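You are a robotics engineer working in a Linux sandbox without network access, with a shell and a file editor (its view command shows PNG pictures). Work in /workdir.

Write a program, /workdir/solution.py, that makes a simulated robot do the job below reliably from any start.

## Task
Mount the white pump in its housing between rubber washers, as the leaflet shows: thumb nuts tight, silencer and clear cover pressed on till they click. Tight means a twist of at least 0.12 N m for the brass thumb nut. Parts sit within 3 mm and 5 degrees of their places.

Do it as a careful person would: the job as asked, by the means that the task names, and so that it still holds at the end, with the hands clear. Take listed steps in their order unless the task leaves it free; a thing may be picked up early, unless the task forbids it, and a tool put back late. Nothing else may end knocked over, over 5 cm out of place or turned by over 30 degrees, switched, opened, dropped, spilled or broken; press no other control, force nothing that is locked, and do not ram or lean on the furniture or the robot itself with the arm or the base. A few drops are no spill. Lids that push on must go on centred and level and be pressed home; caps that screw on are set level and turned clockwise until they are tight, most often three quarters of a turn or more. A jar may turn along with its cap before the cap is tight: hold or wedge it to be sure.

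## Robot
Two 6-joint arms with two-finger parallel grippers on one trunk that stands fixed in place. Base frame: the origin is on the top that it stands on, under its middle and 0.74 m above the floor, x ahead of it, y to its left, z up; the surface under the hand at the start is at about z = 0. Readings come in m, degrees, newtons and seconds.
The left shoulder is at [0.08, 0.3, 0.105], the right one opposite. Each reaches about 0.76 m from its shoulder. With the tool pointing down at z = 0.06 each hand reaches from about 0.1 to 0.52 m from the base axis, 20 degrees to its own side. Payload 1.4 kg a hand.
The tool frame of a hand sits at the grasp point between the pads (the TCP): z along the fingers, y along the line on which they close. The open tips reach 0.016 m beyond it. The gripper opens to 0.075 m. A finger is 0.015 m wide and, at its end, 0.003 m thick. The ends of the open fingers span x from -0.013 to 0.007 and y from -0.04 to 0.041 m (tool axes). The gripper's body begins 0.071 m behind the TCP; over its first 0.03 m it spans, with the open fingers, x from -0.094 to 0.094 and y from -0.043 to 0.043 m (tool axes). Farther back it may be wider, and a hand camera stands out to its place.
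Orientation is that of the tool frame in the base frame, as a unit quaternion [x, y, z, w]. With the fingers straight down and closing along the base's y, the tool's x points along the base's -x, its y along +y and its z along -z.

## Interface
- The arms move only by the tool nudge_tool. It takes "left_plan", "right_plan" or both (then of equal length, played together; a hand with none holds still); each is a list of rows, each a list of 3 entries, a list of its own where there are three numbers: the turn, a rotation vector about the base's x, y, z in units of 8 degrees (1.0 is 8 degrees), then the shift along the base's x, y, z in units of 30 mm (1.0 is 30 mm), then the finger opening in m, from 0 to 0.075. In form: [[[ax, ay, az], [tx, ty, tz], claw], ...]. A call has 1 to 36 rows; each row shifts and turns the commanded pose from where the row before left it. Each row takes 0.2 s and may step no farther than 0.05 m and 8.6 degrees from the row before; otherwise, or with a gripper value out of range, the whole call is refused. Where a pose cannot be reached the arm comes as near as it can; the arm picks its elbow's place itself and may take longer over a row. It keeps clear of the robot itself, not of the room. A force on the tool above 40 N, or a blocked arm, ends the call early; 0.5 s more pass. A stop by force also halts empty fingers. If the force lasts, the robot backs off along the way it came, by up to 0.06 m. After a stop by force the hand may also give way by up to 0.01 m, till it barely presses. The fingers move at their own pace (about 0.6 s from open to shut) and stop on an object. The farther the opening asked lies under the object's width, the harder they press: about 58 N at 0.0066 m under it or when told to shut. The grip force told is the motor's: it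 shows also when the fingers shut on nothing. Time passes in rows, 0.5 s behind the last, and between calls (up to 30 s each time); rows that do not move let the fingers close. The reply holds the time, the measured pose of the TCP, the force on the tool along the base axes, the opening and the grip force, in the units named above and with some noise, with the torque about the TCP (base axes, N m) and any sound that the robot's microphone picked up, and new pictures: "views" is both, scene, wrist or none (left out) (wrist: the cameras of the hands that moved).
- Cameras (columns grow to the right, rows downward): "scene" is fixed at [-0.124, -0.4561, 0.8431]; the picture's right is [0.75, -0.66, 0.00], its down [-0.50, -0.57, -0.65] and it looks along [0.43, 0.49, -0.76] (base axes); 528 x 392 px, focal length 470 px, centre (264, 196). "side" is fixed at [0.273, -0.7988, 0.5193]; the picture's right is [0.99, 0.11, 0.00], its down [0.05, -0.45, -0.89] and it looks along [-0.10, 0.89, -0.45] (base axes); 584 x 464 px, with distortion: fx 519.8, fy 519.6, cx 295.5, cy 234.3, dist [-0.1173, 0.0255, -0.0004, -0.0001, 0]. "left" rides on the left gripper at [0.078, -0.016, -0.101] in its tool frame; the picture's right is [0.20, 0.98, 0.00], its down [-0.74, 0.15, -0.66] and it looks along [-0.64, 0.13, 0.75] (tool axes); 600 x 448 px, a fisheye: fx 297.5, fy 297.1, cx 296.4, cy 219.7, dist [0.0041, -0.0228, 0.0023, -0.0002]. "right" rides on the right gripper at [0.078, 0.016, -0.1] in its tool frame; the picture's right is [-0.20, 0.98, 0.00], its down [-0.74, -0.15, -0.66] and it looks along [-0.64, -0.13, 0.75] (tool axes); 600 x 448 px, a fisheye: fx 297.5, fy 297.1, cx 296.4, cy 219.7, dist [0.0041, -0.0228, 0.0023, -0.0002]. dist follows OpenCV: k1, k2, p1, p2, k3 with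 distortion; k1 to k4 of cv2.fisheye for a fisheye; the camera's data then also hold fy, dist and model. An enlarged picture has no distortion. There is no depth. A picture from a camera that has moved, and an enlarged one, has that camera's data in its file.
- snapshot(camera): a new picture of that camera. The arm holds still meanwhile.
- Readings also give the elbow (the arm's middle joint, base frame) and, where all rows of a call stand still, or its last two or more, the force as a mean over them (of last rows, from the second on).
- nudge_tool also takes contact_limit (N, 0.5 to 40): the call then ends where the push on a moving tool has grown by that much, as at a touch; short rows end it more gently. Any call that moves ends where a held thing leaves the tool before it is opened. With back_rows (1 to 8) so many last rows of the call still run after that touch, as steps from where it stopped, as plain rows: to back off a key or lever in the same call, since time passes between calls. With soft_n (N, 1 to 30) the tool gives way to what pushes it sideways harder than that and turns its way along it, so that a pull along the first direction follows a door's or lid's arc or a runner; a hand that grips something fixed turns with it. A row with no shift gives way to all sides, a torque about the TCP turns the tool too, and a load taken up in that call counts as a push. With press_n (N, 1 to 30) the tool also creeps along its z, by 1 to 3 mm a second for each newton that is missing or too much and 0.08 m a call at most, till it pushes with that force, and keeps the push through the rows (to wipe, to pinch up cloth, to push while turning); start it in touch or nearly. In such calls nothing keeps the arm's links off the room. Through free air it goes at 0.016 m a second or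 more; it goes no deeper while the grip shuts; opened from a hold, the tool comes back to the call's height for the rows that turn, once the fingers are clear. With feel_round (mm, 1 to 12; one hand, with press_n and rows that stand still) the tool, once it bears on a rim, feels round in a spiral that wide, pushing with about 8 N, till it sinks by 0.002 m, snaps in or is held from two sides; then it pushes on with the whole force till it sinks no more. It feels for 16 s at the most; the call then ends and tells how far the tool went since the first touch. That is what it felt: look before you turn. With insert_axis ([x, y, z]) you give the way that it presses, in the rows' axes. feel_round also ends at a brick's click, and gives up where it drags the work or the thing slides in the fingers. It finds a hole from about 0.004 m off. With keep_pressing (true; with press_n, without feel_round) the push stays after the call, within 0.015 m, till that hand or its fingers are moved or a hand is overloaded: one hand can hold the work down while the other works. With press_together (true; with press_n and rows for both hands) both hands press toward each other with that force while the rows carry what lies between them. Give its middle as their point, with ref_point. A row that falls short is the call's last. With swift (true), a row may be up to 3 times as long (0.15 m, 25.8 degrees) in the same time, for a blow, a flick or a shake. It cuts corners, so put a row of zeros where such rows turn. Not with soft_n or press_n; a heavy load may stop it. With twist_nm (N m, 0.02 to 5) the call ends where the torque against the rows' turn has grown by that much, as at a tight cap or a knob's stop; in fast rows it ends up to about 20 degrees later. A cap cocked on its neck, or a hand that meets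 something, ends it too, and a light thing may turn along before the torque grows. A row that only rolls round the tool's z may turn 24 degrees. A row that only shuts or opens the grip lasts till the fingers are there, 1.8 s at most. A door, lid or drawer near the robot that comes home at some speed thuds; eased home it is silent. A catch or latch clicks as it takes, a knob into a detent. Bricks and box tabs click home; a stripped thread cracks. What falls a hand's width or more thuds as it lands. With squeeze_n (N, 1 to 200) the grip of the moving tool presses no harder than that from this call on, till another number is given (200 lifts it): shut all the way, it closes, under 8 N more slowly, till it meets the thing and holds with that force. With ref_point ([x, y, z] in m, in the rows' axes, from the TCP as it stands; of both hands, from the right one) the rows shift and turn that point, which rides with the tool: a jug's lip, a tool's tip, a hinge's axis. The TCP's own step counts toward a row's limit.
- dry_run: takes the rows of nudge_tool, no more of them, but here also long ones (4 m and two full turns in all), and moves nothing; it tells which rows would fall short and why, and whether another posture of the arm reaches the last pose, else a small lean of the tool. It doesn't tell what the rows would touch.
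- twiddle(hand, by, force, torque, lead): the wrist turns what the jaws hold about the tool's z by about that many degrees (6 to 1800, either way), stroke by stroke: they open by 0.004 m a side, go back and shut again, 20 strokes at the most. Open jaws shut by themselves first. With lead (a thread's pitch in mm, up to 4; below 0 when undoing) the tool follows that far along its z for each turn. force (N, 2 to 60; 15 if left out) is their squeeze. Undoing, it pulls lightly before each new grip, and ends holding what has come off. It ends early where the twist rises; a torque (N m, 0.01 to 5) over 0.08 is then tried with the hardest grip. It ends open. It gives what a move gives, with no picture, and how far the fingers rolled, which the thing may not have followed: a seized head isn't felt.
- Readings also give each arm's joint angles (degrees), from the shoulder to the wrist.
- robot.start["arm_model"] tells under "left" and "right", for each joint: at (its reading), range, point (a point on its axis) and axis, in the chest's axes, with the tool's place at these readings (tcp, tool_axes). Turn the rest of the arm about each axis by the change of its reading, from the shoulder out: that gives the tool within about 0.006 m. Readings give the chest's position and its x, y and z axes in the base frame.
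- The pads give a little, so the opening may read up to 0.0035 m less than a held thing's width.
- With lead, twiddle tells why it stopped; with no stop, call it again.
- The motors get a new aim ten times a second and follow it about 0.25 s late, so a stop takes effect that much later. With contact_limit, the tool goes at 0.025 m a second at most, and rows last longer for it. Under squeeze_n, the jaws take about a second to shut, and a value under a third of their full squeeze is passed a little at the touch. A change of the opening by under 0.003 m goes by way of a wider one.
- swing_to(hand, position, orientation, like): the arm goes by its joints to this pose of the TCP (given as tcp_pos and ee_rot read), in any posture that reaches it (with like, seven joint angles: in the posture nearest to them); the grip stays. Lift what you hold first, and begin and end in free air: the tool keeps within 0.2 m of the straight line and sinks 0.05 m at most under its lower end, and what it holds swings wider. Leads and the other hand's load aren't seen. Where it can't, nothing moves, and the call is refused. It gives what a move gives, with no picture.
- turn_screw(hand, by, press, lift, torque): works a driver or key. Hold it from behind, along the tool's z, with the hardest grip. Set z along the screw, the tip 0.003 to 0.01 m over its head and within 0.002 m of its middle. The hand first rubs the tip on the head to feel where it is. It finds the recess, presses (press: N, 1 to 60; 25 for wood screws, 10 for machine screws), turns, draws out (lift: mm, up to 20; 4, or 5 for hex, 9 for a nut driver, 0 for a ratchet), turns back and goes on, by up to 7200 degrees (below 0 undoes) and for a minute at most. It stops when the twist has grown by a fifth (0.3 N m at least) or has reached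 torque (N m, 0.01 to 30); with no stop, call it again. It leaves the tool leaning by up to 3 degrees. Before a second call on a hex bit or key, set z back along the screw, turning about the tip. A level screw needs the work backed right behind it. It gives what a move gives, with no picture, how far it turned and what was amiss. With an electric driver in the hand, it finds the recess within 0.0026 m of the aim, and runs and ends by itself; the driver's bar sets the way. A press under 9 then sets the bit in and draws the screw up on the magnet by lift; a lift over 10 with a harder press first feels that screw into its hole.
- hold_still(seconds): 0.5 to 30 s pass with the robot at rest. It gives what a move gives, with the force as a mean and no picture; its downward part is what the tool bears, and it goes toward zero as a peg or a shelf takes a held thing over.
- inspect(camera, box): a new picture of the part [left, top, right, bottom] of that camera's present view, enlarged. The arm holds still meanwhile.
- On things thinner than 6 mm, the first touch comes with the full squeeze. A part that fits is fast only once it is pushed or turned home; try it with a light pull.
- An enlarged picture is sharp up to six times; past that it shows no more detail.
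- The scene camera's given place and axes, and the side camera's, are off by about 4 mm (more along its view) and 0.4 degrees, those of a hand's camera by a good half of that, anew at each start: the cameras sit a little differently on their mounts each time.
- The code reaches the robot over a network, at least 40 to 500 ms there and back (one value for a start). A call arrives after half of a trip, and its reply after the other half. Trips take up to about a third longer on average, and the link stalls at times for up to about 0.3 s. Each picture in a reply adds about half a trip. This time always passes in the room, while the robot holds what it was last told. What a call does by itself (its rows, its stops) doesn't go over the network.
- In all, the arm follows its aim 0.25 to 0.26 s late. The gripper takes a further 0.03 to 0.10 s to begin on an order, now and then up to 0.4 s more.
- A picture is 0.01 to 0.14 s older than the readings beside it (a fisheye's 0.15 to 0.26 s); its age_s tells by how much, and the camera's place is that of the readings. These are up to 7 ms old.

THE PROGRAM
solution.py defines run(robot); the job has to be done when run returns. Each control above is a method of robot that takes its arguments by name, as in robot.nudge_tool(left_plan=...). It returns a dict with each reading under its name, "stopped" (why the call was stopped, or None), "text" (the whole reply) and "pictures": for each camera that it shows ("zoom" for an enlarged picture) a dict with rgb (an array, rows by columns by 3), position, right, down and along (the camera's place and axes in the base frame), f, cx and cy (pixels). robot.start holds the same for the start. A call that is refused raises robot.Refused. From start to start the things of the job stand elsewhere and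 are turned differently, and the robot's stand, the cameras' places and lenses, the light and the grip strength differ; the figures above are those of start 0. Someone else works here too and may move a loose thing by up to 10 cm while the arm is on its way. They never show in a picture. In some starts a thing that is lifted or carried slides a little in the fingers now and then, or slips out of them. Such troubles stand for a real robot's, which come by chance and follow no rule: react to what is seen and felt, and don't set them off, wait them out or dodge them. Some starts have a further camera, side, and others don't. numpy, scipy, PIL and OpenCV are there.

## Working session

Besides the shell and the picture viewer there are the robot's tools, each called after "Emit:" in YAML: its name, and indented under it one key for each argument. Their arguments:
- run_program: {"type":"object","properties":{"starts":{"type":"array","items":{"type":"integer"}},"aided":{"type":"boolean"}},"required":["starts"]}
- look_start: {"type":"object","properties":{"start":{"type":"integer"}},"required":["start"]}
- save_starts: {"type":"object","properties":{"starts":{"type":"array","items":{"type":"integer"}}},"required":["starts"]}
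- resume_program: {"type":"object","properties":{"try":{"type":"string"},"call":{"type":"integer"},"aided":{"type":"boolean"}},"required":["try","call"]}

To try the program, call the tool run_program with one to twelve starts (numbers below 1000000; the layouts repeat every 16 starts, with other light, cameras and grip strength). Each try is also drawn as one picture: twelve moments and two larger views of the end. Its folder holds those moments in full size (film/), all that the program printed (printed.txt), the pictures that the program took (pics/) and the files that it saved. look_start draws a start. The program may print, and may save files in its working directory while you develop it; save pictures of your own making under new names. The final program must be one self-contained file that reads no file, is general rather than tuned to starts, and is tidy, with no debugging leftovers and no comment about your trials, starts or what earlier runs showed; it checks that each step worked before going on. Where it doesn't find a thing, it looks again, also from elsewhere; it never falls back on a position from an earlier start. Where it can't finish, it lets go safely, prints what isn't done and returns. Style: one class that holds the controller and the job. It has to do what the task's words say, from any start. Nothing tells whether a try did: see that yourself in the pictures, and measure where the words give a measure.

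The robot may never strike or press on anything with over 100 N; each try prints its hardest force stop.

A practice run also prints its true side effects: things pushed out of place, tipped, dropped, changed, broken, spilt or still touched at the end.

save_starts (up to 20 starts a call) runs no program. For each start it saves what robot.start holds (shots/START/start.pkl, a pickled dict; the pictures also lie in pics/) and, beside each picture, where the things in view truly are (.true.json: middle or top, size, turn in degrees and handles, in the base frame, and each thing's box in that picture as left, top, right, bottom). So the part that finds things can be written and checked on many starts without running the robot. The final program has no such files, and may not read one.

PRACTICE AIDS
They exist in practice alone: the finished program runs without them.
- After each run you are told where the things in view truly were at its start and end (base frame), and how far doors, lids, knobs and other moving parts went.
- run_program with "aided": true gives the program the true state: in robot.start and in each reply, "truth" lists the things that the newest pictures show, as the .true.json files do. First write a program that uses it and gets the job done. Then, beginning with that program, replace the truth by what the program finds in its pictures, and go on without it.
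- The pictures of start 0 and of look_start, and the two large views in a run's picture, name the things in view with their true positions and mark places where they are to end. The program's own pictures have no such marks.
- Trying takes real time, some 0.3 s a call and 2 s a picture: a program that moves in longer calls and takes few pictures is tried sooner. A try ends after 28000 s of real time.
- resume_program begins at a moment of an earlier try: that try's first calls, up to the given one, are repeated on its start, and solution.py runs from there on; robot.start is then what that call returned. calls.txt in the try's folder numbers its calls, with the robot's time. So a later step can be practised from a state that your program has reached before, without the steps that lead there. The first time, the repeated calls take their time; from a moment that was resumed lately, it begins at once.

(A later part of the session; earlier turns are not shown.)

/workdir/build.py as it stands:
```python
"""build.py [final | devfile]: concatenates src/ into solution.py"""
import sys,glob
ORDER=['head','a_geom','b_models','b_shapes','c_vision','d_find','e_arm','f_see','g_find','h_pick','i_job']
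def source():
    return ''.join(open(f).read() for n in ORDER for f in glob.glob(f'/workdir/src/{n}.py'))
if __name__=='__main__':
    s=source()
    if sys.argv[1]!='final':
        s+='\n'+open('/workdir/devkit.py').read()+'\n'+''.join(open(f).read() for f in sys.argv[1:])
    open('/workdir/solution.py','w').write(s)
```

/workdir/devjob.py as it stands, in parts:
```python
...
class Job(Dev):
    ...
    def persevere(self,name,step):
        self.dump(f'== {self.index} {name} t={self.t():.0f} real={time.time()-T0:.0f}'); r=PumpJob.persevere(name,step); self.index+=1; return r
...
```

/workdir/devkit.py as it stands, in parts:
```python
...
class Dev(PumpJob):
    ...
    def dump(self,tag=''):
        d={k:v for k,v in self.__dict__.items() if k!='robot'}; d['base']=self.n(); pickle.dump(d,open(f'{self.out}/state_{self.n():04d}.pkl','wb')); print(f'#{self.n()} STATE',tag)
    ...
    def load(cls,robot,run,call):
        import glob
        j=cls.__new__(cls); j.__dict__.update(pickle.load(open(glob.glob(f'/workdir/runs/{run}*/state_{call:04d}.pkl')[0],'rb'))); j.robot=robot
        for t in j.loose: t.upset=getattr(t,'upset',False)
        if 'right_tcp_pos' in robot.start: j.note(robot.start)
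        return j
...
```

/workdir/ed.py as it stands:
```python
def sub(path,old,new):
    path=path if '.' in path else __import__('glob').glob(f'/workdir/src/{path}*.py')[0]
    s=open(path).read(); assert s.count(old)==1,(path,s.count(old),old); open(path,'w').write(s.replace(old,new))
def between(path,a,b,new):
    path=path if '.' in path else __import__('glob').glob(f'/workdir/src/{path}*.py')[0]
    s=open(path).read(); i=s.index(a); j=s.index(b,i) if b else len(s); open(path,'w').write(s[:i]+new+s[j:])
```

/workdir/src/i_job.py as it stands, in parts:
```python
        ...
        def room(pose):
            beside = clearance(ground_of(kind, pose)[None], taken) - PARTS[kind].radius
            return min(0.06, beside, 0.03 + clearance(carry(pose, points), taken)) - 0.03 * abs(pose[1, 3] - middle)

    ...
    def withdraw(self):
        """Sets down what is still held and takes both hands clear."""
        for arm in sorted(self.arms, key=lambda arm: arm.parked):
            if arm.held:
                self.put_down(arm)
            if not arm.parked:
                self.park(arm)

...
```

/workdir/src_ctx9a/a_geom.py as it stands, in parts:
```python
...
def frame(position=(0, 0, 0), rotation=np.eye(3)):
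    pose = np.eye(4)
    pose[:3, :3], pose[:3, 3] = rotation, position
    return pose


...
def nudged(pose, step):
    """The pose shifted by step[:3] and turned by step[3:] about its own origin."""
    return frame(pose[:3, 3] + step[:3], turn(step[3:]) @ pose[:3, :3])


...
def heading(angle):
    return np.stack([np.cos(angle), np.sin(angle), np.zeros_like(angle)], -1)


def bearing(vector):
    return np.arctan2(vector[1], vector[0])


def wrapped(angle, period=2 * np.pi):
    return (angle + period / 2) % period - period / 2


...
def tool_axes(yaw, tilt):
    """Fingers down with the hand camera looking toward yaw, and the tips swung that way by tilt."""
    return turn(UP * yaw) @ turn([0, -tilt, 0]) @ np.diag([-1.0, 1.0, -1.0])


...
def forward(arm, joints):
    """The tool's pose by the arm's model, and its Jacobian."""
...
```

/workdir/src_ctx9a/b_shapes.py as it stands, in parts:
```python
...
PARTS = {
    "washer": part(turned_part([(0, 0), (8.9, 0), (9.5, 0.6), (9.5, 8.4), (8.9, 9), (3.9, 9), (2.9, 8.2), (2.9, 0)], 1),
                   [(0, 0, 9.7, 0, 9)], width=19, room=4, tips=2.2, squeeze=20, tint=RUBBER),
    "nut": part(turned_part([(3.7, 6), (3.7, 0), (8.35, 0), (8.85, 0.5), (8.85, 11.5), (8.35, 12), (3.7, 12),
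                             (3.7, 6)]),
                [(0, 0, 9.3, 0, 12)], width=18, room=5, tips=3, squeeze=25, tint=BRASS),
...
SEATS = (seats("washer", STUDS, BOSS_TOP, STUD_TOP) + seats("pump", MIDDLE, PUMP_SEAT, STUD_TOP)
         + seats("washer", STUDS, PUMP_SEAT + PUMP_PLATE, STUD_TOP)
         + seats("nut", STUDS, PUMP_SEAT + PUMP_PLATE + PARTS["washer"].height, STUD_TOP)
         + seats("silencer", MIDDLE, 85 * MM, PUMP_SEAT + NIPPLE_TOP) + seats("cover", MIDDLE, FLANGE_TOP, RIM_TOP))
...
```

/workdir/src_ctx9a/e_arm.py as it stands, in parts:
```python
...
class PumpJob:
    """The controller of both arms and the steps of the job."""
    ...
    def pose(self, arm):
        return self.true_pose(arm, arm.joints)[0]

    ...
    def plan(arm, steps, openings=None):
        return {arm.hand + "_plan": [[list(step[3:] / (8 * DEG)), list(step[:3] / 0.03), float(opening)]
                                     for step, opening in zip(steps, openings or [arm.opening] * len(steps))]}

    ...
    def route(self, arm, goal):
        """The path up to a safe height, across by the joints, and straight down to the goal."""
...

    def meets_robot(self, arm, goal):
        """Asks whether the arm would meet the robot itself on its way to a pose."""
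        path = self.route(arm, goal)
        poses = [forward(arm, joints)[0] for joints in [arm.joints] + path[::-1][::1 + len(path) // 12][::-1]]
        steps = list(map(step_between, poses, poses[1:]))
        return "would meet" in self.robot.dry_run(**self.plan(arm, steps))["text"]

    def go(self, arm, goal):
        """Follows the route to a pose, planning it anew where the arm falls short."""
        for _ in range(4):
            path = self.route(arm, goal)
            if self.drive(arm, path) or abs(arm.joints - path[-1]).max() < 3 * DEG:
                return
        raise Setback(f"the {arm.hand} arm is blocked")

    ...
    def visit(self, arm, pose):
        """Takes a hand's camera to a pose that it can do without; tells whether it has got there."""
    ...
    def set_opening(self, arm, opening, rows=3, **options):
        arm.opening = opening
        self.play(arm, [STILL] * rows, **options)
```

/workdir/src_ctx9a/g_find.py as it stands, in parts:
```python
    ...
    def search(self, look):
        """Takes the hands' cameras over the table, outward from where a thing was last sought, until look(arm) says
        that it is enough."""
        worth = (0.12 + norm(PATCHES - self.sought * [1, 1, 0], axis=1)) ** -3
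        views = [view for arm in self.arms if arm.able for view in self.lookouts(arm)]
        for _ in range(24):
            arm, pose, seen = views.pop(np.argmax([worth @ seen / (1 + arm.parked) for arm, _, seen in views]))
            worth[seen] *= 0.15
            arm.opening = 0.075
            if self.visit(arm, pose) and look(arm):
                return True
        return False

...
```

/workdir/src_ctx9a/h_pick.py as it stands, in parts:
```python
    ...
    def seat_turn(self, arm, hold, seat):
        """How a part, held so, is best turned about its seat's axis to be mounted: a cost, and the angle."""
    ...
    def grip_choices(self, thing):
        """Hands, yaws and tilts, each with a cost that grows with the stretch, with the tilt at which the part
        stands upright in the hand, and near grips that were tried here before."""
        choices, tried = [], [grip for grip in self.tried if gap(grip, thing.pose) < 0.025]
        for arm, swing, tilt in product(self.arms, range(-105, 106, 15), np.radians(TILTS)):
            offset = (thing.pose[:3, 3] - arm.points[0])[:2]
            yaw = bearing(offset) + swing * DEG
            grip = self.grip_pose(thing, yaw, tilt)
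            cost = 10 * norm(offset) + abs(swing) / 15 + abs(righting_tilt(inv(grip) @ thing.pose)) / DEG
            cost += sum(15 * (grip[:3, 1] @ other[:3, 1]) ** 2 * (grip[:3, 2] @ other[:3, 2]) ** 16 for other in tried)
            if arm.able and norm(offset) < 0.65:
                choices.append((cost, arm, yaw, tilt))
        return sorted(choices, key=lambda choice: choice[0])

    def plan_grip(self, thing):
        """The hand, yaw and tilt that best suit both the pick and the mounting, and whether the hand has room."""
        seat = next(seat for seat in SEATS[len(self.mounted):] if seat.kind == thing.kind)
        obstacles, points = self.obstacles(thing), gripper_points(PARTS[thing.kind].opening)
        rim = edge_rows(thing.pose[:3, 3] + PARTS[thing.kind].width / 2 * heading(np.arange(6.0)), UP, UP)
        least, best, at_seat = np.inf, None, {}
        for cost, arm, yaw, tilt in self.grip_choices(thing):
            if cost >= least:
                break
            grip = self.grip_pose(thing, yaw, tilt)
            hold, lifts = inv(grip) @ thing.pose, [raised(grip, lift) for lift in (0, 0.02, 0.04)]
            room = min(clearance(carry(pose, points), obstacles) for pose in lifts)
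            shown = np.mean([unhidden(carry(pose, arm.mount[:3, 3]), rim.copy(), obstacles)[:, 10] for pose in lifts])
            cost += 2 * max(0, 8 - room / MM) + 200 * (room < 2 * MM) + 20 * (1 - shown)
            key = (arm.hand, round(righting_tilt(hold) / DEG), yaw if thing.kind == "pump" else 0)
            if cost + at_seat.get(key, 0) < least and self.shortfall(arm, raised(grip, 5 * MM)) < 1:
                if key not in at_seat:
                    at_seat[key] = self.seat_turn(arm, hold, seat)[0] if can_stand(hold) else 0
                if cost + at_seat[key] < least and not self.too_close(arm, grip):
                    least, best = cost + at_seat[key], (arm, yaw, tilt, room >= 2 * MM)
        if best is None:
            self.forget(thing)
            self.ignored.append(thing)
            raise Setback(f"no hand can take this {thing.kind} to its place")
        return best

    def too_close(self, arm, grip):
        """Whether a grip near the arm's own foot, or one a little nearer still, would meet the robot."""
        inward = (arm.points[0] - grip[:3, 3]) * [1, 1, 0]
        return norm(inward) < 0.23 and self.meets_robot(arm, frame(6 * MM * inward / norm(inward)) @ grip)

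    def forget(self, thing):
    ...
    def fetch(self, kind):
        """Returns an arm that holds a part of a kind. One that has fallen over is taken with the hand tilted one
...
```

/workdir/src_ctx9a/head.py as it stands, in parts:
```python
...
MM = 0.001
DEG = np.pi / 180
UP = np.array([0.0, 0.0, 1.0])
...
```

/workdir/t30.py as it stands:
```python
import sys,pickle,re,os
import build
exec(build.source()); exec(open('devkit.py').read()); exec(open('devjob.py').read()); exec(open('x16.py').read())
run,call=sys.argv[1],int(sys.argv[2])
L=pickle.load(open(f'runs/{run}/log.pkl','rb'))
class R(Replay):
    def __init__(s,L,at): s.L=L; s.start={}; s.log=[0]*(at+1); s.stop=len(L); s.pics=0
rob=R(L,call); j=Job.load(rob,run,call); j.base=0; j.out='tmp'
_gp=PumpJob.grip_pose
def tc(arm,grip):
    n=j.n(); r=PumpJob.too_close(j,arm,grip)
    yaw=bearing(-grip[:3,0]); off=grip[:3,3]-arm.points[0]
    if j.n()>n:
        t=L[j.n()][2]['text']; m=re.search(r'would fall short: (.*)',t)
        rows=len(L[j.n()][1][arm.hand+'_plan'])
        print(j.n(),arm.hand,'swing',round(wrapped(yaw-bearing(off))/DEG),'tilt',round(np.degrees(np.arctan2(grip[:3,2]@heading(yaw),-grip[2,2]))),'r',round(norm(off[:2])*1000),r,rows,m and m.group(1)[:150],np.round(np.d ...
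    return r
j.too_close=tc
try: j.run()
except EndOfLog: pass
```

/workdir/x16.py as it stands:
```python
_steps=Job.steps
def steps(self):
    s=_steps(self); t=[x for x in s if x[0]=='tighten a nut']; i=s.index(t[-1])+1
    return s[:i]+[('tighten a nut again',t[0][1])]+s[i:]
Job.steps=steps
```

```bash
cd /workdir && sed -i "s/; exec(open('x16.py').read())//; s/^try: j.run()/try: j.mount(SEATS[len(j.mounted)])\nexcept Setback as e:\n  print(e)\n  try: j.mount(SEATS[len(j.mounted)])\n  except Setback as e: print(e)/" t30.py && python t30.py 033_start92 452 > tmp/o.txt 2>&1; grep -E "^[0-9]+ (right|left)" tmp/o.txt | cut -c1-235 | awk 'NR<=59 && NR%6==5 || NR>59 && ($4>=-16 && $4<=16)' | sed 's/the arm would meet the robot.s body/MEET/g'; tail -3 tmp/o.txt | cut -c1-200
```

```text
457 right swing 30 tilt 0 r 105 True 9 row 8, 9 (row 8: MEET; short by 0.011 m and 0.0 degrees; no clear posture reaches the last pose from here; it does with [-43. -26. 148.  57.  89. -17.]
463 right swing -30 tilt 2 r 105 True 11 row 11 (row 11: MEET; short by 0.013 m and 0.0 degrees; no clear posture reaches the last pose from here; it does with  [-59. -28. 149.  57.  90.  27.]
469 right swing -15 tilt 4 r 104 True 10 row 10 (row 10: MEET; short by 0.02 m and 0.0 degrees; no clear posture reaches the last pose from here; it does with t [-55. -30. 150.  56.  90.  16.]
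475 right swing -30 tilt 4 r 104 True 10 row 10 (row 10: MEET; short by 0.017 m and 0.0 degrees; no clear posture reaches the last pose from here; it does with  [-58. -31. 150.  57.  91.  28.]
481 right swing -75 tilt 2 r 105 True 11 row 11 (row 11: MEET; short by 0.048 m and 0.0 degrees; no clear posture reaches the last pose from here; it does with  [-69. -34. 151.  60.  91.  62.]
487 right swing -60 tilt 4 r 105 True 11 row 11 (row 11: MEET; short by 0.051 m and 0.0 degrees; no clear posture reaches the last pose from here; it does with  [-64. -33. 151.  59.  92.  52.]
493 right swing 90 tilt 2 r 105 True 12 row 11, 12 (row 11: MEET; short by 0.013 m and 1.0 degrees; no clear posture reaches the last pose from here; it does w [-32. -37. 153.  62.  87. -66.]
499 right swing 75 tilt 4 r 105 True 9 row 9 (row 9: MEET; short by 0.058 m and 0.0 degrees; no clear posture reaches the last pose from here; it does with th [-37. -35. 152.  61.  86. -56.]
505 right swing 46 tilt 7 r 104 True 9 row 9 (row 9: MEET; short by 0.064 m and 0.0 degrees; no clear posture reaches the last pose from here; it does with th [-44. -36. 152.  57.  85. -33.]
511 right swing 61 tilt 7 r 104 True 9 row 9 (row 9: MEET; short by 0.061 m and 0.0 degrees; no clear posture reaches the last pose from here; it does with th [-43. -36. 152.  59.  84. -46.]
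569 right swing 15 tilt 0 r 103 True 9 row 8, 9 (row 8: MEET; short by 0.024 m and 0.0 degrees; no clear posture reaches the last pose from here) [-50. -26. 148.  57.  89.  -6.]
574 right swing 0 tilt 0 r 103 True 9 row 9 (row 9: MEET; short by 0.066 m and 0.0 degrees; no clear posture reaches the last pose from here) [-54. -25. 148.  57.  89.   5.]
576 right swing 15 tilt 2 r 103 True 9 row 8, 9 (row 8: MEET; short by 0.027 m and 0.0 degrees; no clear posture reaches the last pose from here) [-50. -28. 149.  56.  89.  -6.]
581 right swing 0 tilt 2 r 103 True 9 row 9 (row 9: MEET; short by 0.07 m and 0.0 degrees; no clear posture reaches the last pose from here) [-54. -28. 149.  56.  89.   5.]
587 right swing -15 tilt 0 r 103 True 9 row 9 (row 9: MEET; short by 0.054 m and 0.0 degrees; no clear posture reaches the last pose from here) [-59. -26. 148.  57.  89.  15.]
588 right swing 15 tilt 4 r 103 True 9 row 8, 9 (row 8: MEET; short by 0.029 m and 0.0 degrees; no clear posture reaches the last pose from here) [-51. -31. 150.  56.  89.  -7.]
589 right swing 0 tilt 4 r 103 True 9 row 8, 9 (row 8: MEET; short by 0.004 m and 0.0 degrees; no clear posture reaches the last pose from here) [-54. -31. 150.  56.  89.   5.]
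592 right swing -15 tilt 2 r 103 True 9 row 9 (row 9: MEET; short by 0.053 m and 0.0 degrees; no clear posture reaches the last pose from here) [-58. -28. 149.  56.  90.  16.]
600 right swing -15 tilt 4 r 103 True 9 row 9 (row 9: MEET; short by 0.053 m and 0.0 degrees; no clear posture reaches the last pose from here) [-58. -31. 150.  56.  90.  16.]
602 right swing 0 tilt 7 r 102 True 9 row 8, 9 (row 8: MEET; short by 0.008 m and 0.0 degrees; no clear posture reaches the last pose from here) [-54. -35. 151.  56.  89.   5.]
604 right swing 15 tilt 7 r 102 True 9 row 8, 9 (row 8: MEET; short by 0.032 m and 0.0 degrees; no clear posture reaches the last pose from here) [-52. -35. 151.  56.  88.  -8.]
607 right swing -15 tilt 7 r 102 True 9 row 9 (row 9: MEET; short by 0.053 m and 0.0 degrees; no clear posture reaches the last pose from here) [-57. -35. 151.  56.  91.  17.]
611 right swing 0 tilt 10 r 101 True 9 row 8, 9 (row 8: MEET; short by 0.012 m and 0.0 degrees; no clear posture reaches the last pose from here) [-54. -39. 153.  56.  89.   5.]
617 right swing 15 tilt 10 r 101 True 9 row 8, 9 (row 8: MEET; short by 0.035 m and 0.0 degrees; no clear posture reaches the last pose from here) [-53. -39. 153.  56.  87.  -9.]
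619 right swing -15 tilt 10 r 101 True 9 row 9 (row 9: MEET; short by 0.053 m and 0.0 degrees; no clear posture reaches the last pose from here) [-56. -39. 153.  56.  92.  18.]
625 right swing 0 tilt 14 r 101 True 9 row 8, 9 (row 8: MEET; short by 0.016 m and 0.0 degrees; no clear posture reaches the last pose from here) [-54. -45. 155.  56.  89.   5.]
630 right swing -16 tilt 14 r 101 True 9 row 9 (row 9: MEET; short by 0.053 m and 0.0 degrees; no clear posture reaches the last pose from here) [-54. -45. 154.  56.  93.  19.]
633 right swing 15 tilt 14 r 101 True 9 row 8, 9 (row 8: MEET; short by 0.038 m and 0.0 degrees; no clear posture reaches the last pose from here) [-54. -45. 154.  56.  86. -10.]
635 right swing 15 tilt -8 r 105 True 9 row 8, 9 (row 8: MEET; short by 0.014 m and 0.0 degrees; no clear posture reaches the last pose from here; it does with [-49. -15. 144.  59.  91.  -4.]
641 right swing 0 tilt 18 r 100 True 9 row 8, 9 (row 8: MEET; short by 0.02 m and 0.0 degrees; no clear posture reaches the last pose from here) [-54. -51. 156.  56.  90.   5.]
644 right swing -16 tilt 18 r 100 True 9 row 9 (row 9: MEET; short by 0.053 m and 0.0 degrees; no clear posture reaches the last pose from here) [-52. -51. 156.  56.  95.  21.]
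647 right swing 0 tilt -8 r 105 True 9 row 9 (row 9: MEET; short by 0.053 m and 0.0 degrees; no clear posture reaches the last pose from here) [-54. -15. 143.  59.  89.   5.]
648 right swing 15 tilt 18 r 100 True 9 row 8, 9 (row 8: MEET; short by 0.041 m and 0.0 degrees; no clear posture reaches the last pose from here) [-57. -51. 156.  56.  84. -12.]
661 right swing -15 tilt -8 r 105 True 10 row 10 (row 10: MEET; short by 0.052 m and 0.0 degrees; no clear posture reaches the last pose from here) [-60. -15. 144.  59.  88.  14.]
666 right swing 0 tilt 24 r 99 True 9 row 8, 9 (row 8: MEET; short by 0.027 m and 0.0 degrees; no clear posture reaches the last pose from here) [-54. -61. 159.  57.  90.   5.]
667 right swing -16 tilt 24 r 99 True 8 row 8 (row 8: MEET; short by 0.057 m and 0.0 degrees; no clear posture reaches the last pose from here) [-47. -60. 158.  58.  98.  25.]
668 right swing 14 tilt -16 r 106 True 8 row 7, 8 (row 7: MEET; short by 0.006 m and 0.0 degrees; no clear posture reaches the last pose from here; it does with [-47.  -6. 139.  61.  91.  -3.]
672 right swing 16 tilt 24 r 99 True 10 row 9, 10 (row 9: MEET; short by 0.043 m and 0.0 degrees; no clear posture reaches the last pose from here) [-61. -60. 158.  58.  81. -15.]
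679 right swing 0 tilt -16 r 107 True 9 row 9 (row 9: MEET; short by 0.051 m and 4.0 degrees; no clear posture reaches the last pose from here; it does with th [-55.  -5. 139.  62.  89.   5.]
689 right swing 14 tilt -24 r 108 True 8 row 8 (row 8: MEET; short by 0.063 m and 9.0 degrees; no clear posture reaches the last pose from here; it does with th [-47.   3. 135.  65.  92.  -2.]
691 right swing -15 tilt -16 r 106 True 10 row 10 (row 10: MEET; short by 0.053 m and 5.0 degrees; no clear posture reaches the last pose from here) [-62.  -6. 139.  62.  87.  12.]
692 right swing 0 tilt 30 r 98 True 9 row 8, 9 (row 8: MEET; short by 0.032 m and 0.0 degrees; no clear posture reaches the last pose from here) [-54. -71. 161.  60.  90.   5.]
694 right swing -16 tilt 30 r 98 True 9 row 9 (row 9: MEET; short by 0.063 m and 0.0 degrees; no clear posture reaches the last pose from here) [-40. -68. 160.  60. 104.  31.]
695 right swing 0 tilt -24 r 108 True 9 row 9 (row 9: MEET; short by 0.051 m and 7.0 degrees; no clear posture reaches the last pose from here; it does with th [-55.   4. 135.  65.  89.   4.]
698 right swing 16 tilt 30 r 98 True 10 row 8, 9, 10 (row 8: MEET; short by 0.003 m and 2.0 degrees; no clear posture reaches the last pose from here) [-68. -69. 160.  60.  76. -21.]
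706 right swing -14 tilt -24 r 108 True 10 row 10 (row 10: MEET; short by 0.053 m and 8.0 degrees; no clear posture reaches the last pose from here) [-62.   3. 135.  65.  86.  11.]
714 right swing 14 tilt -32 r 109 True 8 row 8 (row 8: MEET; short by 0.044 m and 9.0 degrees; another posture of the arm reaches the last pose) [-46.  12. 131.  68.  93.  -1.]
715 right swing 0 tilt -32 r 109 True 9 row 9 (row 9: MEET; short by 0.05 m and 11.0 degrees; another posture of the arm reaches the last pose) [-55.  13. 130.  69.  89.   4.]
719 right swing -14 tilt -32 r 109 True 10 row 10 (row 10: MEET; short by 0.053 m and 11.0 degrees; no clear posture reaches the last pose from here) [-63.  12. 131.  68.  86.  10.]
727 right swing -87 tilt -32 r 104 True 10 row 10 (row 10: the arm would meet the robot's body; short by 0.084 m and 17.0 degrees; no clear posture reaches the last pose from here) [-107.   -3.  147. 
728 right swing -102 tilt -32 r 102 True 10 row 10 (row 10: the arm would meet the robot's body; short by 0.086 m and 19.0 degrees; no clear posture reaches the last pose from here) [-116.   -9.  152.
no hand can take this silencer to its place
```

```bash
cd /workdir && cat > x17.py <<'E'
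def main(robot):
    j=Job(robot); arm=j.arms[0]; j.errors[:]=0; out={}
    for az in (-50,0,55):
        j.go(arm,frame(arm.points[0]*[1,1,0]+.26*heading(az*DEG)+.15*UP,tool_axes(az*DEG,0)))
        for opening in (.028,):
          arm.opening=opening
          for swing,tilt,z in product((-90,-60,-30,-15,0,15,30,60,90) if az==-50 else (-30,0,30,90),(0,-8,-16,-24,-32,-40),(.015,.035,.06,.09,.135)):
            way=heading(az*DEG); axes=tool_axes((az+swing)*DEG,tilt*DEG)
            rs=np.arange(.225,.055,-.005)
            poses=[forward(arm,arm.joints)[0]]+[frame(arm.points[0]*[1,1,0]+r*way+z*UP,axes) for r in rs]
            t=robot.dry_run(**j.plan(arm,list(map(step_between,poses,poses[1:]))))['text']
            out[az,swing,tilt,z]=t
    pickle.dump(out,open('dry.pkl','wb'))
E
python build.py devjob.py x17.py
```

```text
(no output)
```

Emit:
run_program:
  starts: [12]
  aided: true

```text
start 12: the program ran to its end; ended at 146 s after 513 calls; force stops 0; side effects: none; picture: runs/034_start12/film.png
truly, at the start (base frame, m): thick rubber washer middle [0.253, 0.101, 0.01], turned -114.0 degrees; thick rubber washer middle [0.236, 0.063, 0.01], turned -114.0 degrees; thick rubber washer middle [0.219, 0.025, 0.01], turned -114.0 degrees; thick rubber washer middle [0.292, 0.084, 0.01], turned -114.0 degrees; thick rubber washer middle [0.274, 0.046, 0.01], turned -114.0 degrees; thick rubber washer middle [0.257, 0.008, 0.01], turned -114.0 degrees; white pump middle [0.413, 0.024, 0.012], turned -65.0 degrees; brass thumb nut middle [0.287, -0.229, 0.006], turned -69.0 degrees; brass thumb nut middle [0.2, -0.215, 0.006], turned -120.0 degrees; brass thumb nut middle [0.266, -0.289, 0.006], turned -128.0 degrees; blue silencer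 middle [0.127, -0.377, 0.008], turned -126.0 degrees; clear pump cover middle [0.41, -0.298, 0.036], turned -149.0 degrees; black pump housing middle [0.32, -0.12, 0.056], turned -90.0 degrees; yellow washer carrier middle [0.255, 0.055, 0.006], turned -114.0 degrees; leaflet middle [0.615, -0.051, 0.133], turned -90.0 degrees
truly, at the end (base frame, m): thick rubber washer middle [0.253, 0.101, 0.01], turned -114.0 degrees; thick rubber washer middle [0.236, 0.063, 0.01], turned -114.0 degrees; thick rubber washer middle [0.219, 0.025, 0.01], turned -114.0 degrees; thick rubber washer middle [0.292, 0.084, 0.01], turned -114.0 degrees; thick rubber washer middle [0.274, 0.046, 0.01], turned -114.0 degrees; thick rubber washer middle [0.257, 0.008, 0.01], turned -114.0 degrees; white pump middle [0.413, 0.024, 0.012], turned -65.0 degrees; brass thumb nut middle [0.287, -0.229, 0.006], turned -69.0 degrees; brass thumb nut middle [0.2, -0.215, 0.006], turned -120.0 degrees; brass thumb nut middle [0.266, -0.289, 0.006], turned -128.0 degrees; blue silencer middle [0.127, -0.377, 0.008], turned -126.0 degrees; clear pump cover middle [0.41, -0.298, 0.036], turned -149.0 degrees; black pump housing middle [0.32, -0.12, 0.056], turned -90.0 degrees; yellow washer carrier middle [0.255, 0.055, 0.006], turned -114.0 degrees; leaflet middle [0.615, -0.051, 0.133], turned -90.0 degrees
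calls 514 pics 0 real 238 cpu 3
```

```bash
cd /workdir && cat > t31.py <<'E'
import pickle,re,numpy as np
from itertools import product
o=pickle.load(open('runs/034_start12/dry.pkl','rb'))
print(o[-50,0,-16,.015][:700])
rs=np.arange(225,55,-5)
def lim(t):
    m=re.search(r'would fall short: row (\d+)[^(]*\(row \d+: ([^;]*);',t)
    if not m: return '  ok '
    i=int(m.group(1)); return f'{rs[i-2] if i>1 else 999:4d}'+('m' if 'meet' in m.group(2) else re.search(r'\d|$',m.group(2)).group() or '?')
for az in (-50,0,55):
  print('az',az,'   columns: tilt 0,-8,-16,-24,-32,-40 | each z 15 35 60 90 135')
  for sw in sorted({k[1] for k in o if k[0]==az}):
    print(f'{sw:4d}',' |'.join(''.join(lim(o[az,sw,t,z]) for z in (.015,.035,.06,.09,.135)) for t in (0,-8,-16,-24,-32,-40)))
E
python t31.py
```

```text
right hand would fall short: row 20, 21, 22, 23, 24, 25, 26, 27, 28, 29, 30, 31, 32, 33, 34 (row 20: the arm would meet the robot's body; short by 0.004 m and 0.0 degrees; no clear posture reaches the last pose from here)
az -50    columns: tilt 0,-8,-16,-24,-32,-40 | each z 15 35 60 90 135
 -90  150m 145m 130m 115m 1104 | 150m 145m 130m 115m 1154 | 155m 150m 130m 115m 1254 | 155m 150m 135m 115m 1354 | 160m 150m 140m 115m 1554 | 160m 150m 145m 115m 1754
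 -60  145m 135m 125m 110m 100m | 140m 135m 125m 105m 1054 | 140m 135m 125m 105m 1254 | 140m 130m 125m 105m 9994 | 135m 130m 125m 105m 9994 | 135m 130m 125m 105m 9994
 -30  130m 125m 120m  85m  804 | 125m 120m 120m  85m 1004 | 120m 120m 125m  85m 9994 | 120m 120m 125m  85m 9994 | 115m 120m 125m 9994 9994 | 115m 125m 9994 9994 9994
 -15  140m 130m 110m  70m  754 | 125m 115m 115m  70m  954 | 110m 115m 115m  70m 9994 | 105m 115m 120m  70m 9994 | 105m 115m 120m 9994 9994 | 100m 115m 9994 9994 9994
   0  165m 155m 145m 115m  754 | 150m 145m 125m 100m 1004 | 135m 125m 110m  95m 9994 | 115m 110m 105m  85m 9994 | 100m 105m 110m 9994 9994 |  90m 105m 9994 9994 9994
  15  165m 160m 150m 115m  754 | 150m 145m 130m 105m  954 | 140m 130m 110m  95m 9994 | 125m 110m 105m  90m 9994 | 105m 100m 100m 9994 9994 |  90m  95m 9994 9994 9994
  30  155m 150m 140m  95m  804 | 145m 140m 125m  95m 1004 | 135m 130m 110m  90m 9994 | 125m 115m 100m  85m 9994 | 105m 100m  95m 9994 9994 |  95m  90m 9994 9994 9994
  60  115m 120m 120m 110m 100m | 105m 115m 110m 105m 1054 |  95m 105m 105m 105m 1254 | 105m 100m 100m 105m 9994 | 105m 100m  95m 100m 9994 | 100m  95m  90m 100m 9994
  90  130m 130m 125m 115m 1154 | 120m 130m 125m 115m 1154 | 120m 125m 125m 115m 1254 | 115m 125m 125m 115m 1354 | 110m 120m 125m 115m 1554 | 105m 120m 125m 120m 1754
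az 0    columns: tilt 0,-8,-16,-24,-32,-40 | each z 15 35 60 90 135
 -30  110m  85m  85m  85m  804 |  95m  80m  80m  85m 1004 |  85m  75m  75m  85m 9994 |  80m  70m  75m  85m 9994 |  75m  65m  70m 9994 9994 |  65m  65m 9994 9994 9994
   0  165m 160m 145m 115m  804 | 150m 145m 125m 105m 1004 | 135m 125m 110m  95m 9994 | 120m 110m 100m  85m 9994 | 100m  95m  90m 9994 9994 |  85m  85m 9994 9994 9994
  30  155m 155m 140m 100m  804 | 150m 145m 125m 100m 1004 | 135m 130m 110m  95m 9994 | 125m 115m 100m  90m 9994 | 110m 100m  95m 9994 9994 |  95m  90m 9994 9994 9994
  90  105m 110m 105m  95m 1154 | 105m 105m 105m  90m 1154 | 100m 105m 100m  90m 1254 |  95m 100m 100m  95m 1354 |  85m  95m 100m  95m 1554 |  95m  90m  95m  95m 1754
az 55    columns: tilt 0,-8,-16,-24,-32,-40 | each z 15 35 60 90 135
 -30  110m  95m  95m  85m  804 |  95m  95m  95m  80m 1004 |  85m  95m 100m  80m 9994 |  85m  95m 100m  80m 9994 |  80m  95m 100m 9994 9994 |  80m  95m 9994 9994 9994
   0  165m 160m 145m 115m  754 | 145m 145m 125m 100m  954 | 130m 125m 105m  90m 9994 | 115m 105m 110m  85m 9994 | 100m 105m 110m 9994 9994 |  90m 9994 9994 9994 9994
  30  155m 150m 140m 100m  804 | 145m 140m 125m  95m 1004 | 135m 125m 110m  90m 9994 | 120m 110m 105m  85m 9994 | 105m 110m 110m 9994 9994 | 105m 110m 9994 9994 9994
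  90  135m 125m 115m  90m 1104 | 130m 130m 115m  90m 1154 | 135m 130m 115m  90m 1204 | 140m 130m 120m  90m 1354 | 175m 130m 125m  90m 1504 | 200m 195m 180m  95m 1704
```

```bash
cd /workdir && sed -i 's/m.group(1)\[:150\]/m.group(1)[:95]/; s/np.round(np.degrees(j.solve(arm,grip)\[0\]))/np.round(np.degrees(j.solve(arm,grip)[0])),"read r,z",mm([norm((forward(arm,j.solve(arm,grip)[0])[0][:3,3]-arm.points[0])[:2]),forward(arm,j.solve(arm,grip)[0])[0][2,3]])/' t30.py && python t30.py 033_start92 452 > tmp/o.txt 2>&1; grep -E "^[0-9]+ (right|left)" tmp/o.txt | cut -c1-235 | awk '$6<0 && $4>-20' | sed 's/the arm would meet the robot.s body/MEET/g; s/no clear posture reaches the last pose from here/NOCLEAR/'; grep -c "^[0-9]* right" tmp/o.txt
```

```text
492 right swing 0 tilt -8 r 107 True 10 row 10 (row 10: MEET; short by 0.047 m and 0.0 degrees; no clear [-52. -15. 143.  59.  89.   4.] read r,z [108.9  21.8]
498 right swing 15 tilt -8 r 107 True 9 row 8, 9 (row 8: MEET; short by 0.01 m and 0.0 degrees; no clear [-46. -15. 143.  59.  91.  -5.] read r,z [107.8  21.6]
500 right swing -15 tilt -8 r 107 False 10 None [-58. -15. 143.  59.  88.  14.] read r,z [109.9  21.9]
561 right swing 74 tilt -8 r 104 True 10 row 7, 8, 9, 10 (row 7: MEET; short by 0.009 m and 2.0 degrees;  [-26. -25. 150.  60.  95. -42.] read r,z [102.   21.2]
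563 right swing 59 tilt -8 r 104 True 10 row 7, 8, 9, 10 (row 7: MEET; short by 0.004 m and 1.0 degrees;  [-31. -22. 148.  59.  94. -32.] read r,z [102.8  21.2]
575 right swing 89 tilt -8 r 103 True 10 row 7, 8, 9, 10 (row 7: MEET; short by 0.01 m and 1.0 degrees; n [-21. -30. 152.  61.  96. -52.] read r,z [101.3  21.1]
579 right swing 44 tilt -8 r 105 True 11 row 10, 11 (row 10: MEET; short by 0.013 m and 0.0 degrees; no c [-37. -19. 146.  59.  93. -23.] read r,z [103.9  21.3]
599 right swing 104 tilt -8 r 103 True 11 row 8, 9, 10, 11 (row 8: MEET; short by 0.003 m and 0.0 degrees; [-17. -35. 154.  63.  97. -63.] read r,z [100.9  21.2]
609 right swing 29 tilt -8 r 105 True 12 row 11, 12 (row 11: MEET; short by 0.03 m and 0.0 degrees; no cl [-43. -17. 145.  59.  92. -13.] read r,z [105.   21.4]
627 right swing 58 tilt -16 r 105 True 10 row 8, 9, 10 (row 8: MEET; short by 0.021 m and 2.0 degrees; no  [-27. -12. 145.  61.  98. -27.] read r,z [103.   21.2]
628 right swing 73 tilt -16 r 104 True 10 row 7, 8, 9, 10 (row 7: MEET; short by 0.007 m and 1.0 degrees;  [-20. -17. 147.  61. 100. -35.] read r,z [101.7  21.1]
635 right swing 15 tilt -8 r 105 True 9 row 8, 9 (row 8: MEET; short by 0.014 m and 0.0 degrees; no clea [-49. -15. 144.  59.  91.  -4.] read r,z [106.2  21.6]
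638 right swing 44 tilt -16 r 106 True 11 row 10, 11 (row 10: MEET; short by 0.013 m and 1.0 degrees; no c [-33.  -9. 142.  61.  96. -19.] read r,z [104.5  21.3]
640 right swing 88 tilt -16 r 103 True 10 row 7, 8, 9, 10 (row 7: MEET; short by 0.01 m and 1.0 degrees; n [-13. -22. 151.  61. 101. -43.] read r,z [100.5  21. ]
647 right swing 0 tilt -8 r 105 True 9 row 9 (row 9: MEET; short by 0.053 m and 0.0 degrees; no clear p [-54. -15. 143.  59.  89.   5.] read r,z [107.3  21.7]
653 right swing 103 tilt -16 r 103 True 11 row 8, 9, 10, 11 (row 8: MEET; short by 0.005 m and 0.0 degrees; [ -7. -28. 154.  62. 103. -52.] read r,z [99.5 21. ]
655 right swing 29 tilt -16 r 106 True 12 row 11, 12 (row 11: MEET; short by 0.027 m and 2.0 degrees; no c [-40.  -7. 141.  61.  94. -11.] read r,z [105.9  21.5]
661 right swing -15 tilt -8 r 105 True 10 row 10 (row 10: MEET; short by 0.052 m and 0.0 degrees; no clear [-60. -15. 144.  59.  88.  14.] read r,z [108.3  21.9]
668 right swing 14 tilt -16 r 106 True 8 row 7, 8 (row 7: MEET; short by 0.006 m and 0.0 degrees; no clea [-47.  -6. 139.  61.  91.  -3.] read r,z [107.3  21.7]
673 right swing 58 tilt -24 r 106 True 9 row 7, 8, 9 (row 7: MEET; short by 0.02 m and 3.0 degrees; no cl [-23.  -3. 141.  62. 100. -22.] read r,z [103.2  21.1]
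675 right swing 43 tilt -24 r 107 True 10 row 9, 10 (row 9: MEET; short by 0.015 m and 2.0 degrees; no cle [-31.  -0. 139.  63.  98. -15.] read r,z [105.1  21.2]
676 right swing 72 tilt -24 r 105 True 10 row 7, 8, 9, 10 (row 7: MEET; short by 0.005 m and 1.0 degrees;  [-15.  -8. 145.  62. 103. -29.] read r,z [101.5  20.9]
679 right swing 0 tilt -16 r 107 True 9 row 9 (row 9: MEET; short by 0.051 m and 4.0 degrees; no clear p [-55.  -5. 139.  62.  89.   5.] read r,z [108.5  21.8]
682 right swing 87 tilt -24 r 103 True 10 row 7, 8, 9, 10 (row 7: MEET; short by 0.004 m and 1.0 degrees;  [ -7. -13. 149.  61. 105. -36.] read r,z [99.8 20.8]
683 right swing 29 tilt -24 r 107 True 11 row 10, 11 (row 10: MEET; short by 0.018 m and 3.0 degrees; no c [-39.   2. 136.  64.  95.  -9.] read r,z [106.8  21.4]
687 right swing 102 tilt -24 r 102 True 10 row 8, 9, 10 (row 8: MEET; short by 0.021 m and 4.0 degrees; no  [  1. -19. 153.  62. 107. -42.] read r,z [98.4 20.7]
689 right swing 14 tilt -24 r 108 True 8 row 8 (row 8: MEET; short by 0.063 m and 9.0 degrees; no clear p [-47.   3. 135.  65.  92.  -2.] read r,z [108.4  21.6]
691 right swing -15 tilt -16 r 106 True 10 row 10 (row 10: MEET; short by 0.053 m and 5.0 degrees; no clear [-62.  -6. 139.  62.  87.  12.] read r,z [109.5  22. ]
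695 right swing 0 tilt -24 r 108 True 9 row 9 (row 9: MEET; short by 0.051 m and 7.0 degrees; no clear p [-55.   4. 135.  65.  89.   4.] read r,z [109.7  21.8]
706 right swing -14 tilt -24 r 108 True 10 row 10 (row 10: MEET; short by 0.053 m and 8.0 degrees; no clear [-62.   3. 135.  65.  86.  11.] read r,z [110.7  22. ]
710 right swing 43 tilt -32 r 108 True 10 row 9, 10 (row 9: MEET; short by 0.006 m and 1.0 degrees; no cle [-29.   9. 135.  66. 100. -12.] read r,z [105.6  20.9]
711 right swing 28 tilt -32 r 109 True 11 row 10, 11 (row 10: MEET; short by 0.009 m and 2.0 degrees; no c [-38.  11. 132.  67.  96.  -7.] read r,z [107.6  21.1]
712 right swing 57 tilt -32 r 107 True 9 row 7, 8, 9 (row 7: MEET; short by 0.016 m and 3.0 degrees; no c [-21.   6. 138.  65. 103. -18.] read r,z [103.5  20.8]
714 right swing 14 tilt -32 r 109 True 8 row 8 (row 8: MEET; short by 0.044 m and 9.0 degrees; another po [-46.  12. 131.  68.  93.  -1.] read r,z [109.4  21.3]
715 right swing 0 tilt -32 r 109 True 9 row 9 (row 9: MEET; short by 0.05 m and 11.0 degrees; another po [-55.  13. 130.  69.  89.   4.] read r,z [110.8  21.5]
716 right swing 72 tilt -32 r 105 True 10 row 8, 9, 10 (row 8: MEET; short by 0.022 m and 4.0 degrees; no  [-12.   2. 142.  63. 106. -24.] read r,z [101.4  20.6]
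718 right swing 86 tilt -32 r 104 True 10 row 8, 9, 10 (row 8: MEET; short by 0.017 m and 3.0 degrees; no  [ -3.  -3. 147.  62. 108. -29.] read r,z [99.3 20.5]
719 right swing -14 tilt -32 r 109 True 10 row 10 (row 10: MEET; short by 0.053 m and 11.0 degrees; no clea [-63.  12. 131.  68.  86.  10.] read r,z [111.8  21.7]
721 right swing 102 tilt -32 r 102 True 10 row 8, 9, 10 (row 8: MEET; short by 0.009 m and 2.0 degrees; no  [  7.  -9. 152.  61. 111. -35.] read r,z [97.5 20.4]
248
```

```bash
cd /workdir && sed -i 's/^          arm.opening=opening/          j.set_opening(arm,opening,5)/' x17.py && python build.py devjob.py x17.py
```

```text
(no output)
```

Emit:
run_program:
  starts: [12]
  aided: true

```text
start 12: the program ran to its end; ended at 151 s after 516 calls; force stops 0; side effects: none; picture: runs/035_start12/film.png
truly, at the start (base frame, m): thick rubber washer middle [0.253, 0.101, 0.01], turned -114.0 degrees; thick rubber washer middle [0.236, 0.063, 0.01], turned -114.0 degrees; thick rubber washer middle [0.219, 0.025, 0.01], turned -114.0 degrees; thick rubber washer middle [0.292, 0.084, 0.01], turned -114.0 degrees; thick rubber washer middle [0.274, 0.046, 0.01], turned -114.0 degrees; thick rubber washer middle [0.257, 0.008, 0.01], turned -114.0 degrees; white pump middle [0.413, 0.024, 0.012], turned -65.0 degrees; brass thumb nut middle [0.287, -0.229, 0.006], turned -69.0 degrees; brass thumb nut middle [0.2, -0.215, 0.006], turned -120.0 degrees; brass thumb nut middle [0.266, -0.289, 0.006], turned -128.0 degrees; blue silencer middle [0.127, -0.377, 0.008], turned -126.0 degrees; clear pump cover middle [0.41, -0.298, 0.036], turned -149.0 degrees; black pump housing middle [0.32, -0.12, 0.056], turned -90.0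 degrees; yellow washer carrier middle [0.255, 0.055, 0.006], turned -114.0 degrees; leaflet middle [0.615, -0.051, 0.133], turned -90.0 degrees
truly, at the end (base frame, m): thick rubber washer middle [0.253, 0.101, 0.01], turned -114.0 degrees; thick rubber washer middle [0.236, 0.063, 0.01], turned -114.0 degrees; thick rubber washer middle [0.219, 0.025, 0.01], turned -114.0 degrees; thick rubber washer middle [0.292, 0.084, 0.01], turned -114.0 degrees; thick rubber washer middle [0.274, 0.046, 0.01], turned -114.0 degrees; thick rubber washer middle [0.257, 0.008, 0.01], turned -114.0 degrees; white pump middle [0.413, 0.024, 0.012], turned -65.0 degrees; brass thumb nut middle [0.287, -0.229, 0.006], turned -69.0 degrees; brass thumb nut middle [0.2, -0.215, 0.006], turned -120.0 degrees; brass thumb nut middle [0.266, -0.289, 0.006], turned -128.0 degrees; blue silencer middle [0.127, -0.377, 0.008], turned -126.0 degrees; clear pump cover middle [0.41, -0.298, 0.036], turned -149.0 degrees; black pump housing middle [0.32, -0.12, 0.056], turned -90.0 degrees; yellow washer carrier middle [0.255, 0.055, 0.006], turned -114.0 degrees; leaflet middle [0.615, -0.051, 0.133], turned -90.0 degrees
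calls 517 pics 0 real 271 cpu 3
```

```bash
cd /workdir && sed -i 's/034_start12/035_start12/' t31.py && python t31.py
```

```text
right hand would fall short: row 20, 21, 22, 23, 24, 25, 26, 27, 28, 29, 30, 31, 32, 33, 34 (row 20: the arm would meet the robot's body; short by 0.004 m and 0.0 degrees; no clear posture reaches the last pose from here)
az -50    columns: tilt 0,-8,-16,-24,-32,-40 | each z 15 35 60 90 135
 -90  125m 120m 105m  95m 1104 | 125m 125m 105m  90m 1154 | 130m 125m 110m  90m 1254 | 135m 125m 110m  90m 1354 | 135m 125m 120m  90m 1554 | 135m 130m 125m  90m 1754
 -60  115m 105m 100m  95m  904 | 115m 105m 100m  90m 1054 | 115m 105m 100m  85m 1304 | 115m 105m 100m  85m 9994 | 115m 110m 100m  85m 9994 | 115m 110m 100m  80m 9994
 -30  115m 105m  95m  85m  804 | 110m 105m  95m  80m 1004 | 105m 100m  95m  80m 9994 | 100m 100m  95m  80m 9994 | 100m 100m  95m 9994 9994 |  95m 100m 9994 9994 9994
 -15  140m 130m 110m  80m  804 | 125m 115m 100m  75m 1004 | 110m 105m 100m  75m 9994 |  95m  95m 100m  80m 9994 |  95m 100m 100m 9994 9994 |  90m 100m 9994 9994 9994
   0  165m 155m 145m 115m  754 | 150m 145m 125m 100m 1004 | 135m 125m 110m  95m 9994 | 115m 110m 100m  85m 9994 | 100m  95m 100m 9994 9994 |  85m  95m 9994 9994 9994
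  15  165m 160m 150m 115m  804 | 150m 145m 130m 105m 1004 | 140m 130m 110m  95m 9994 | 120m 110m 105m  90m 9994 | 105m 100m  95m 9994 9994 |  90m  95m 9994 9994 9994
  30  155m 150m 140m 100m  804 | 145m 140m 125m  95m 1004 | 135m 125m 110m  90m 9994 | 120m 115m 100m  85m 9994 | 105m 100m  95m 9994 9994 |  95m  90m 9994 9994 9994
  60  100m 105m 100m  90m  954 |  90m 100m  95m  90m 1054 |  95m  95m  90m  85m 1304 | 105m 100m  90m  85m 9994 | 105m 100m  95m  80m 9994 | 100m  95m  95m  80m 9994
  90  110m 105m 105m  90m 1154 | 100m 105m 100m  90m 1154 | 100m 100m 100m  90m 1254 |  90m 100m 100m  90m 1354 |  85m  95m 100m  90m 1554 |  90m 100m 105m  95m 1754
az 0    columns: tilt 0,-8,-16,-24,-32,-40 | each z 15 35 60 90 135
 -30  105m  85m  85m  80m  804 |  90m  75m  80m  80m 1004 |  80m  70m  75m  80m 9994 |  75m  65m  70m  80m 9994 |  70m  ok   65m 9994 9994 |  65m  ok  9994 9994 9994
   0  160m 155m 145m 110m  754 | 145m 140m 125m 100m  954 | 130m 120m 105m  90m 9994 | 115m 105m  95m  80m 9994 | 100m  90m  85m 9994 9994 |  85m 9994 9994 9994 9994
  30  155m 150m 140m 100m  804 | 145m 140m 120m  95m 1004 | 135m 125m 110m  90m 9994 | 120m 110m 100m  85m 9994 | 105m  95m  90m 9994 9994 |  90m  85m 9994 9994 9994
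  90  105m 105m 100m  90m 1104 | 100m 105m 100m  90m 1154 |  95m 100m  95m  85m 1204 |  90m  95m  95m  90m 1354 |  85m  95m  95m  90m 1504 |  90m  90m  95m  90m 1704
az 55    columns: tilt 0,-8,-16,-24,-32,-40 | each z 15 35 60 90 135
 -30  105m  95m  95m  85m  804 |  90m  95m 100m  85m 1004 |  90m  95m 100m  80m 9994 |  85m  95m 100m  80m 9994 |  85m 100m 105m 9994 9994 |  80m 100m 9994 9994 9994
   0  165m 160m 145m 110m  754 | 145m 140m 125m 100m 1004 | 130m 125m 110m  90m 9994 | 115m 105m 110m  85m 9994 | 100m 105m 110m 9994 9994 |  95m 9994 9994 9994 9994
  30  155m 150m 140m 100m  804 | 145m 145m 125m 100m 1004 | 135m 130m 110m  90m 9994 | 120m 115m 110m  90m 9994 | 110m 110m 110m 9994 9994 | 105m 110m 9994 9994 9994
  90  135m 130m 115m  90m 1104 | 135m 130m 115m  90m 1154 | 135m 130m 120m  90m 1254 | 140m 130m 120m  90m 1354 | 180m 130m 125m  90m 1504 | 205m 200m 185m 165m 1754
```

```bash
cd /workdir && PYTHONPATH=. python - <<'E'
from ed import *
sub('e_','''    def meets_robot(self, arm, goal):
        """Asks whether the arm would meet the robot itself on its way to a pose."""
        path = self.route(arm, goal)
        poses = [forward(arm, joints)[0] for joints in [arm.joints] + path[::-1][::1 + len(path) // 12][::-1]]
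        steps = list(map(step_between, poses, poses[1:]))
        return "would meet" in self.robot.dry_run(**self.plan(arm, steps))["text"]
''','''    def barred_steps(self, arm, goal, beyond):
        """Asks how many steps, of the route to a pose and of some beyond it, the robot's own body would bar."""
        path = self.route(arm, goal)
        poses = [forward(arm, joints)[0] for joints in [arm.joints] + path[::-1][::1 + len(path) // 12][::-1]]
        steps = list(map(step_between, poses, poses[1:])) + beyond
        row = re.search(r"row (\\d+): the arm would meet", self.robot.dry_run(**self.plan(arm, steps))["text"])
        return len(steps) + 1 - int(row[1]) if row else 0
''')
sub('h_','''                if cost + at_seat[key] < least and not self.too_close(arm, grip):
                    least, best = cost + at_seat[key], (arm, yaw, tilt, room >= 2 * MM)
''','''                cost += at_seat[key]
                cost += self.foot_cost(arm, grip, PARTS[thing.kind].opening) if cost < least else 0
                if cost < least:
                    least, best = cost, (arm, yaw, tilt, room >= 2 * MM)
''')
sub('h_','''    def too_close(self, arm, grip):
        """Whether a grip near the arm's own foot, or one a little nearer still, would meet the robot."""
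        inward = (arm.points[0] - grip[:3, 3]) * [1, 1, 0]
        return norm(inward) < 0.23 and self.meets_robot(arm, frame(6 * MM * inward / norm(inward)) @ grip)
''','''    def foot_cost(self, arm, grip, opening):
        """A cost that grows as a grip near the arm's own foot leaves the opened hand less room."""
        inward = (arm.points[0] - grip[:3, 3]) * [1, 1, 0]
        if norm(inward) > 0.23:
            return 0
        if arm.opening != opening:
            self.set_opening(arm, opening)
        step = np.r_[3 * MM * inward / norm(inward), 0, 0, 0]
        barred = self.barred_steps(arm, nudged(grip, -step), [step] * 6)
        return 10 * barred if barred <= 6 else np.inf
''')
sub('h_','''            if arm.able and norm(offset) < 0.65:''','''            if arm.able and 0.2 * (tilt > 0) < norm(offset) < 0.65:''')
sub('g_','''            arm.opening = 0.075
            if self.visit(arm, pose) and look(arm):
                return True
''','''            if self.visit(arm, pose):
                self.set_opening(arm, 0.075)
                if look(arm):
                    return True
''')
E
cat >> devjob.py <<'E'
def _fc(self,arm,grip,opening):
    n=self.n(); r=PumpJob.foot_cost(self,arm,grip,opening)
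    if r and np.isfinite(r):
        yaw=bearing(-grip[:3,0]); off=grip[:3,3]-arm.points[0]
        print(f'#{self.n()}   foot swing',round(wrapped(yaw-bearing(off))/DEG),'tilt',round(np.degrees(np.arctan2(grip[:3,2]@heading(yaw),-grip[2,2]))),'r',round(norm(off[:2])*1000),'cost',r)
    return r
Job.foot_cost=_fc
E
cat > x18.py <<'E'
# only the parts near the foot: takes the silencer first and sets it down
def main(robot):
    j=Job(robot)
    for s in j.steps()[:3]: j.persevere(*s)
    def f():
        arm=j.fetch('silencer'); print('GOT it',j.seat_turn(arm,arm.held.pose,SEATS[-2]))
    j.persevere('fetch',f); j.withdraw()
E
python build.py devjob.py x18.py
```

```text
(no output)
```

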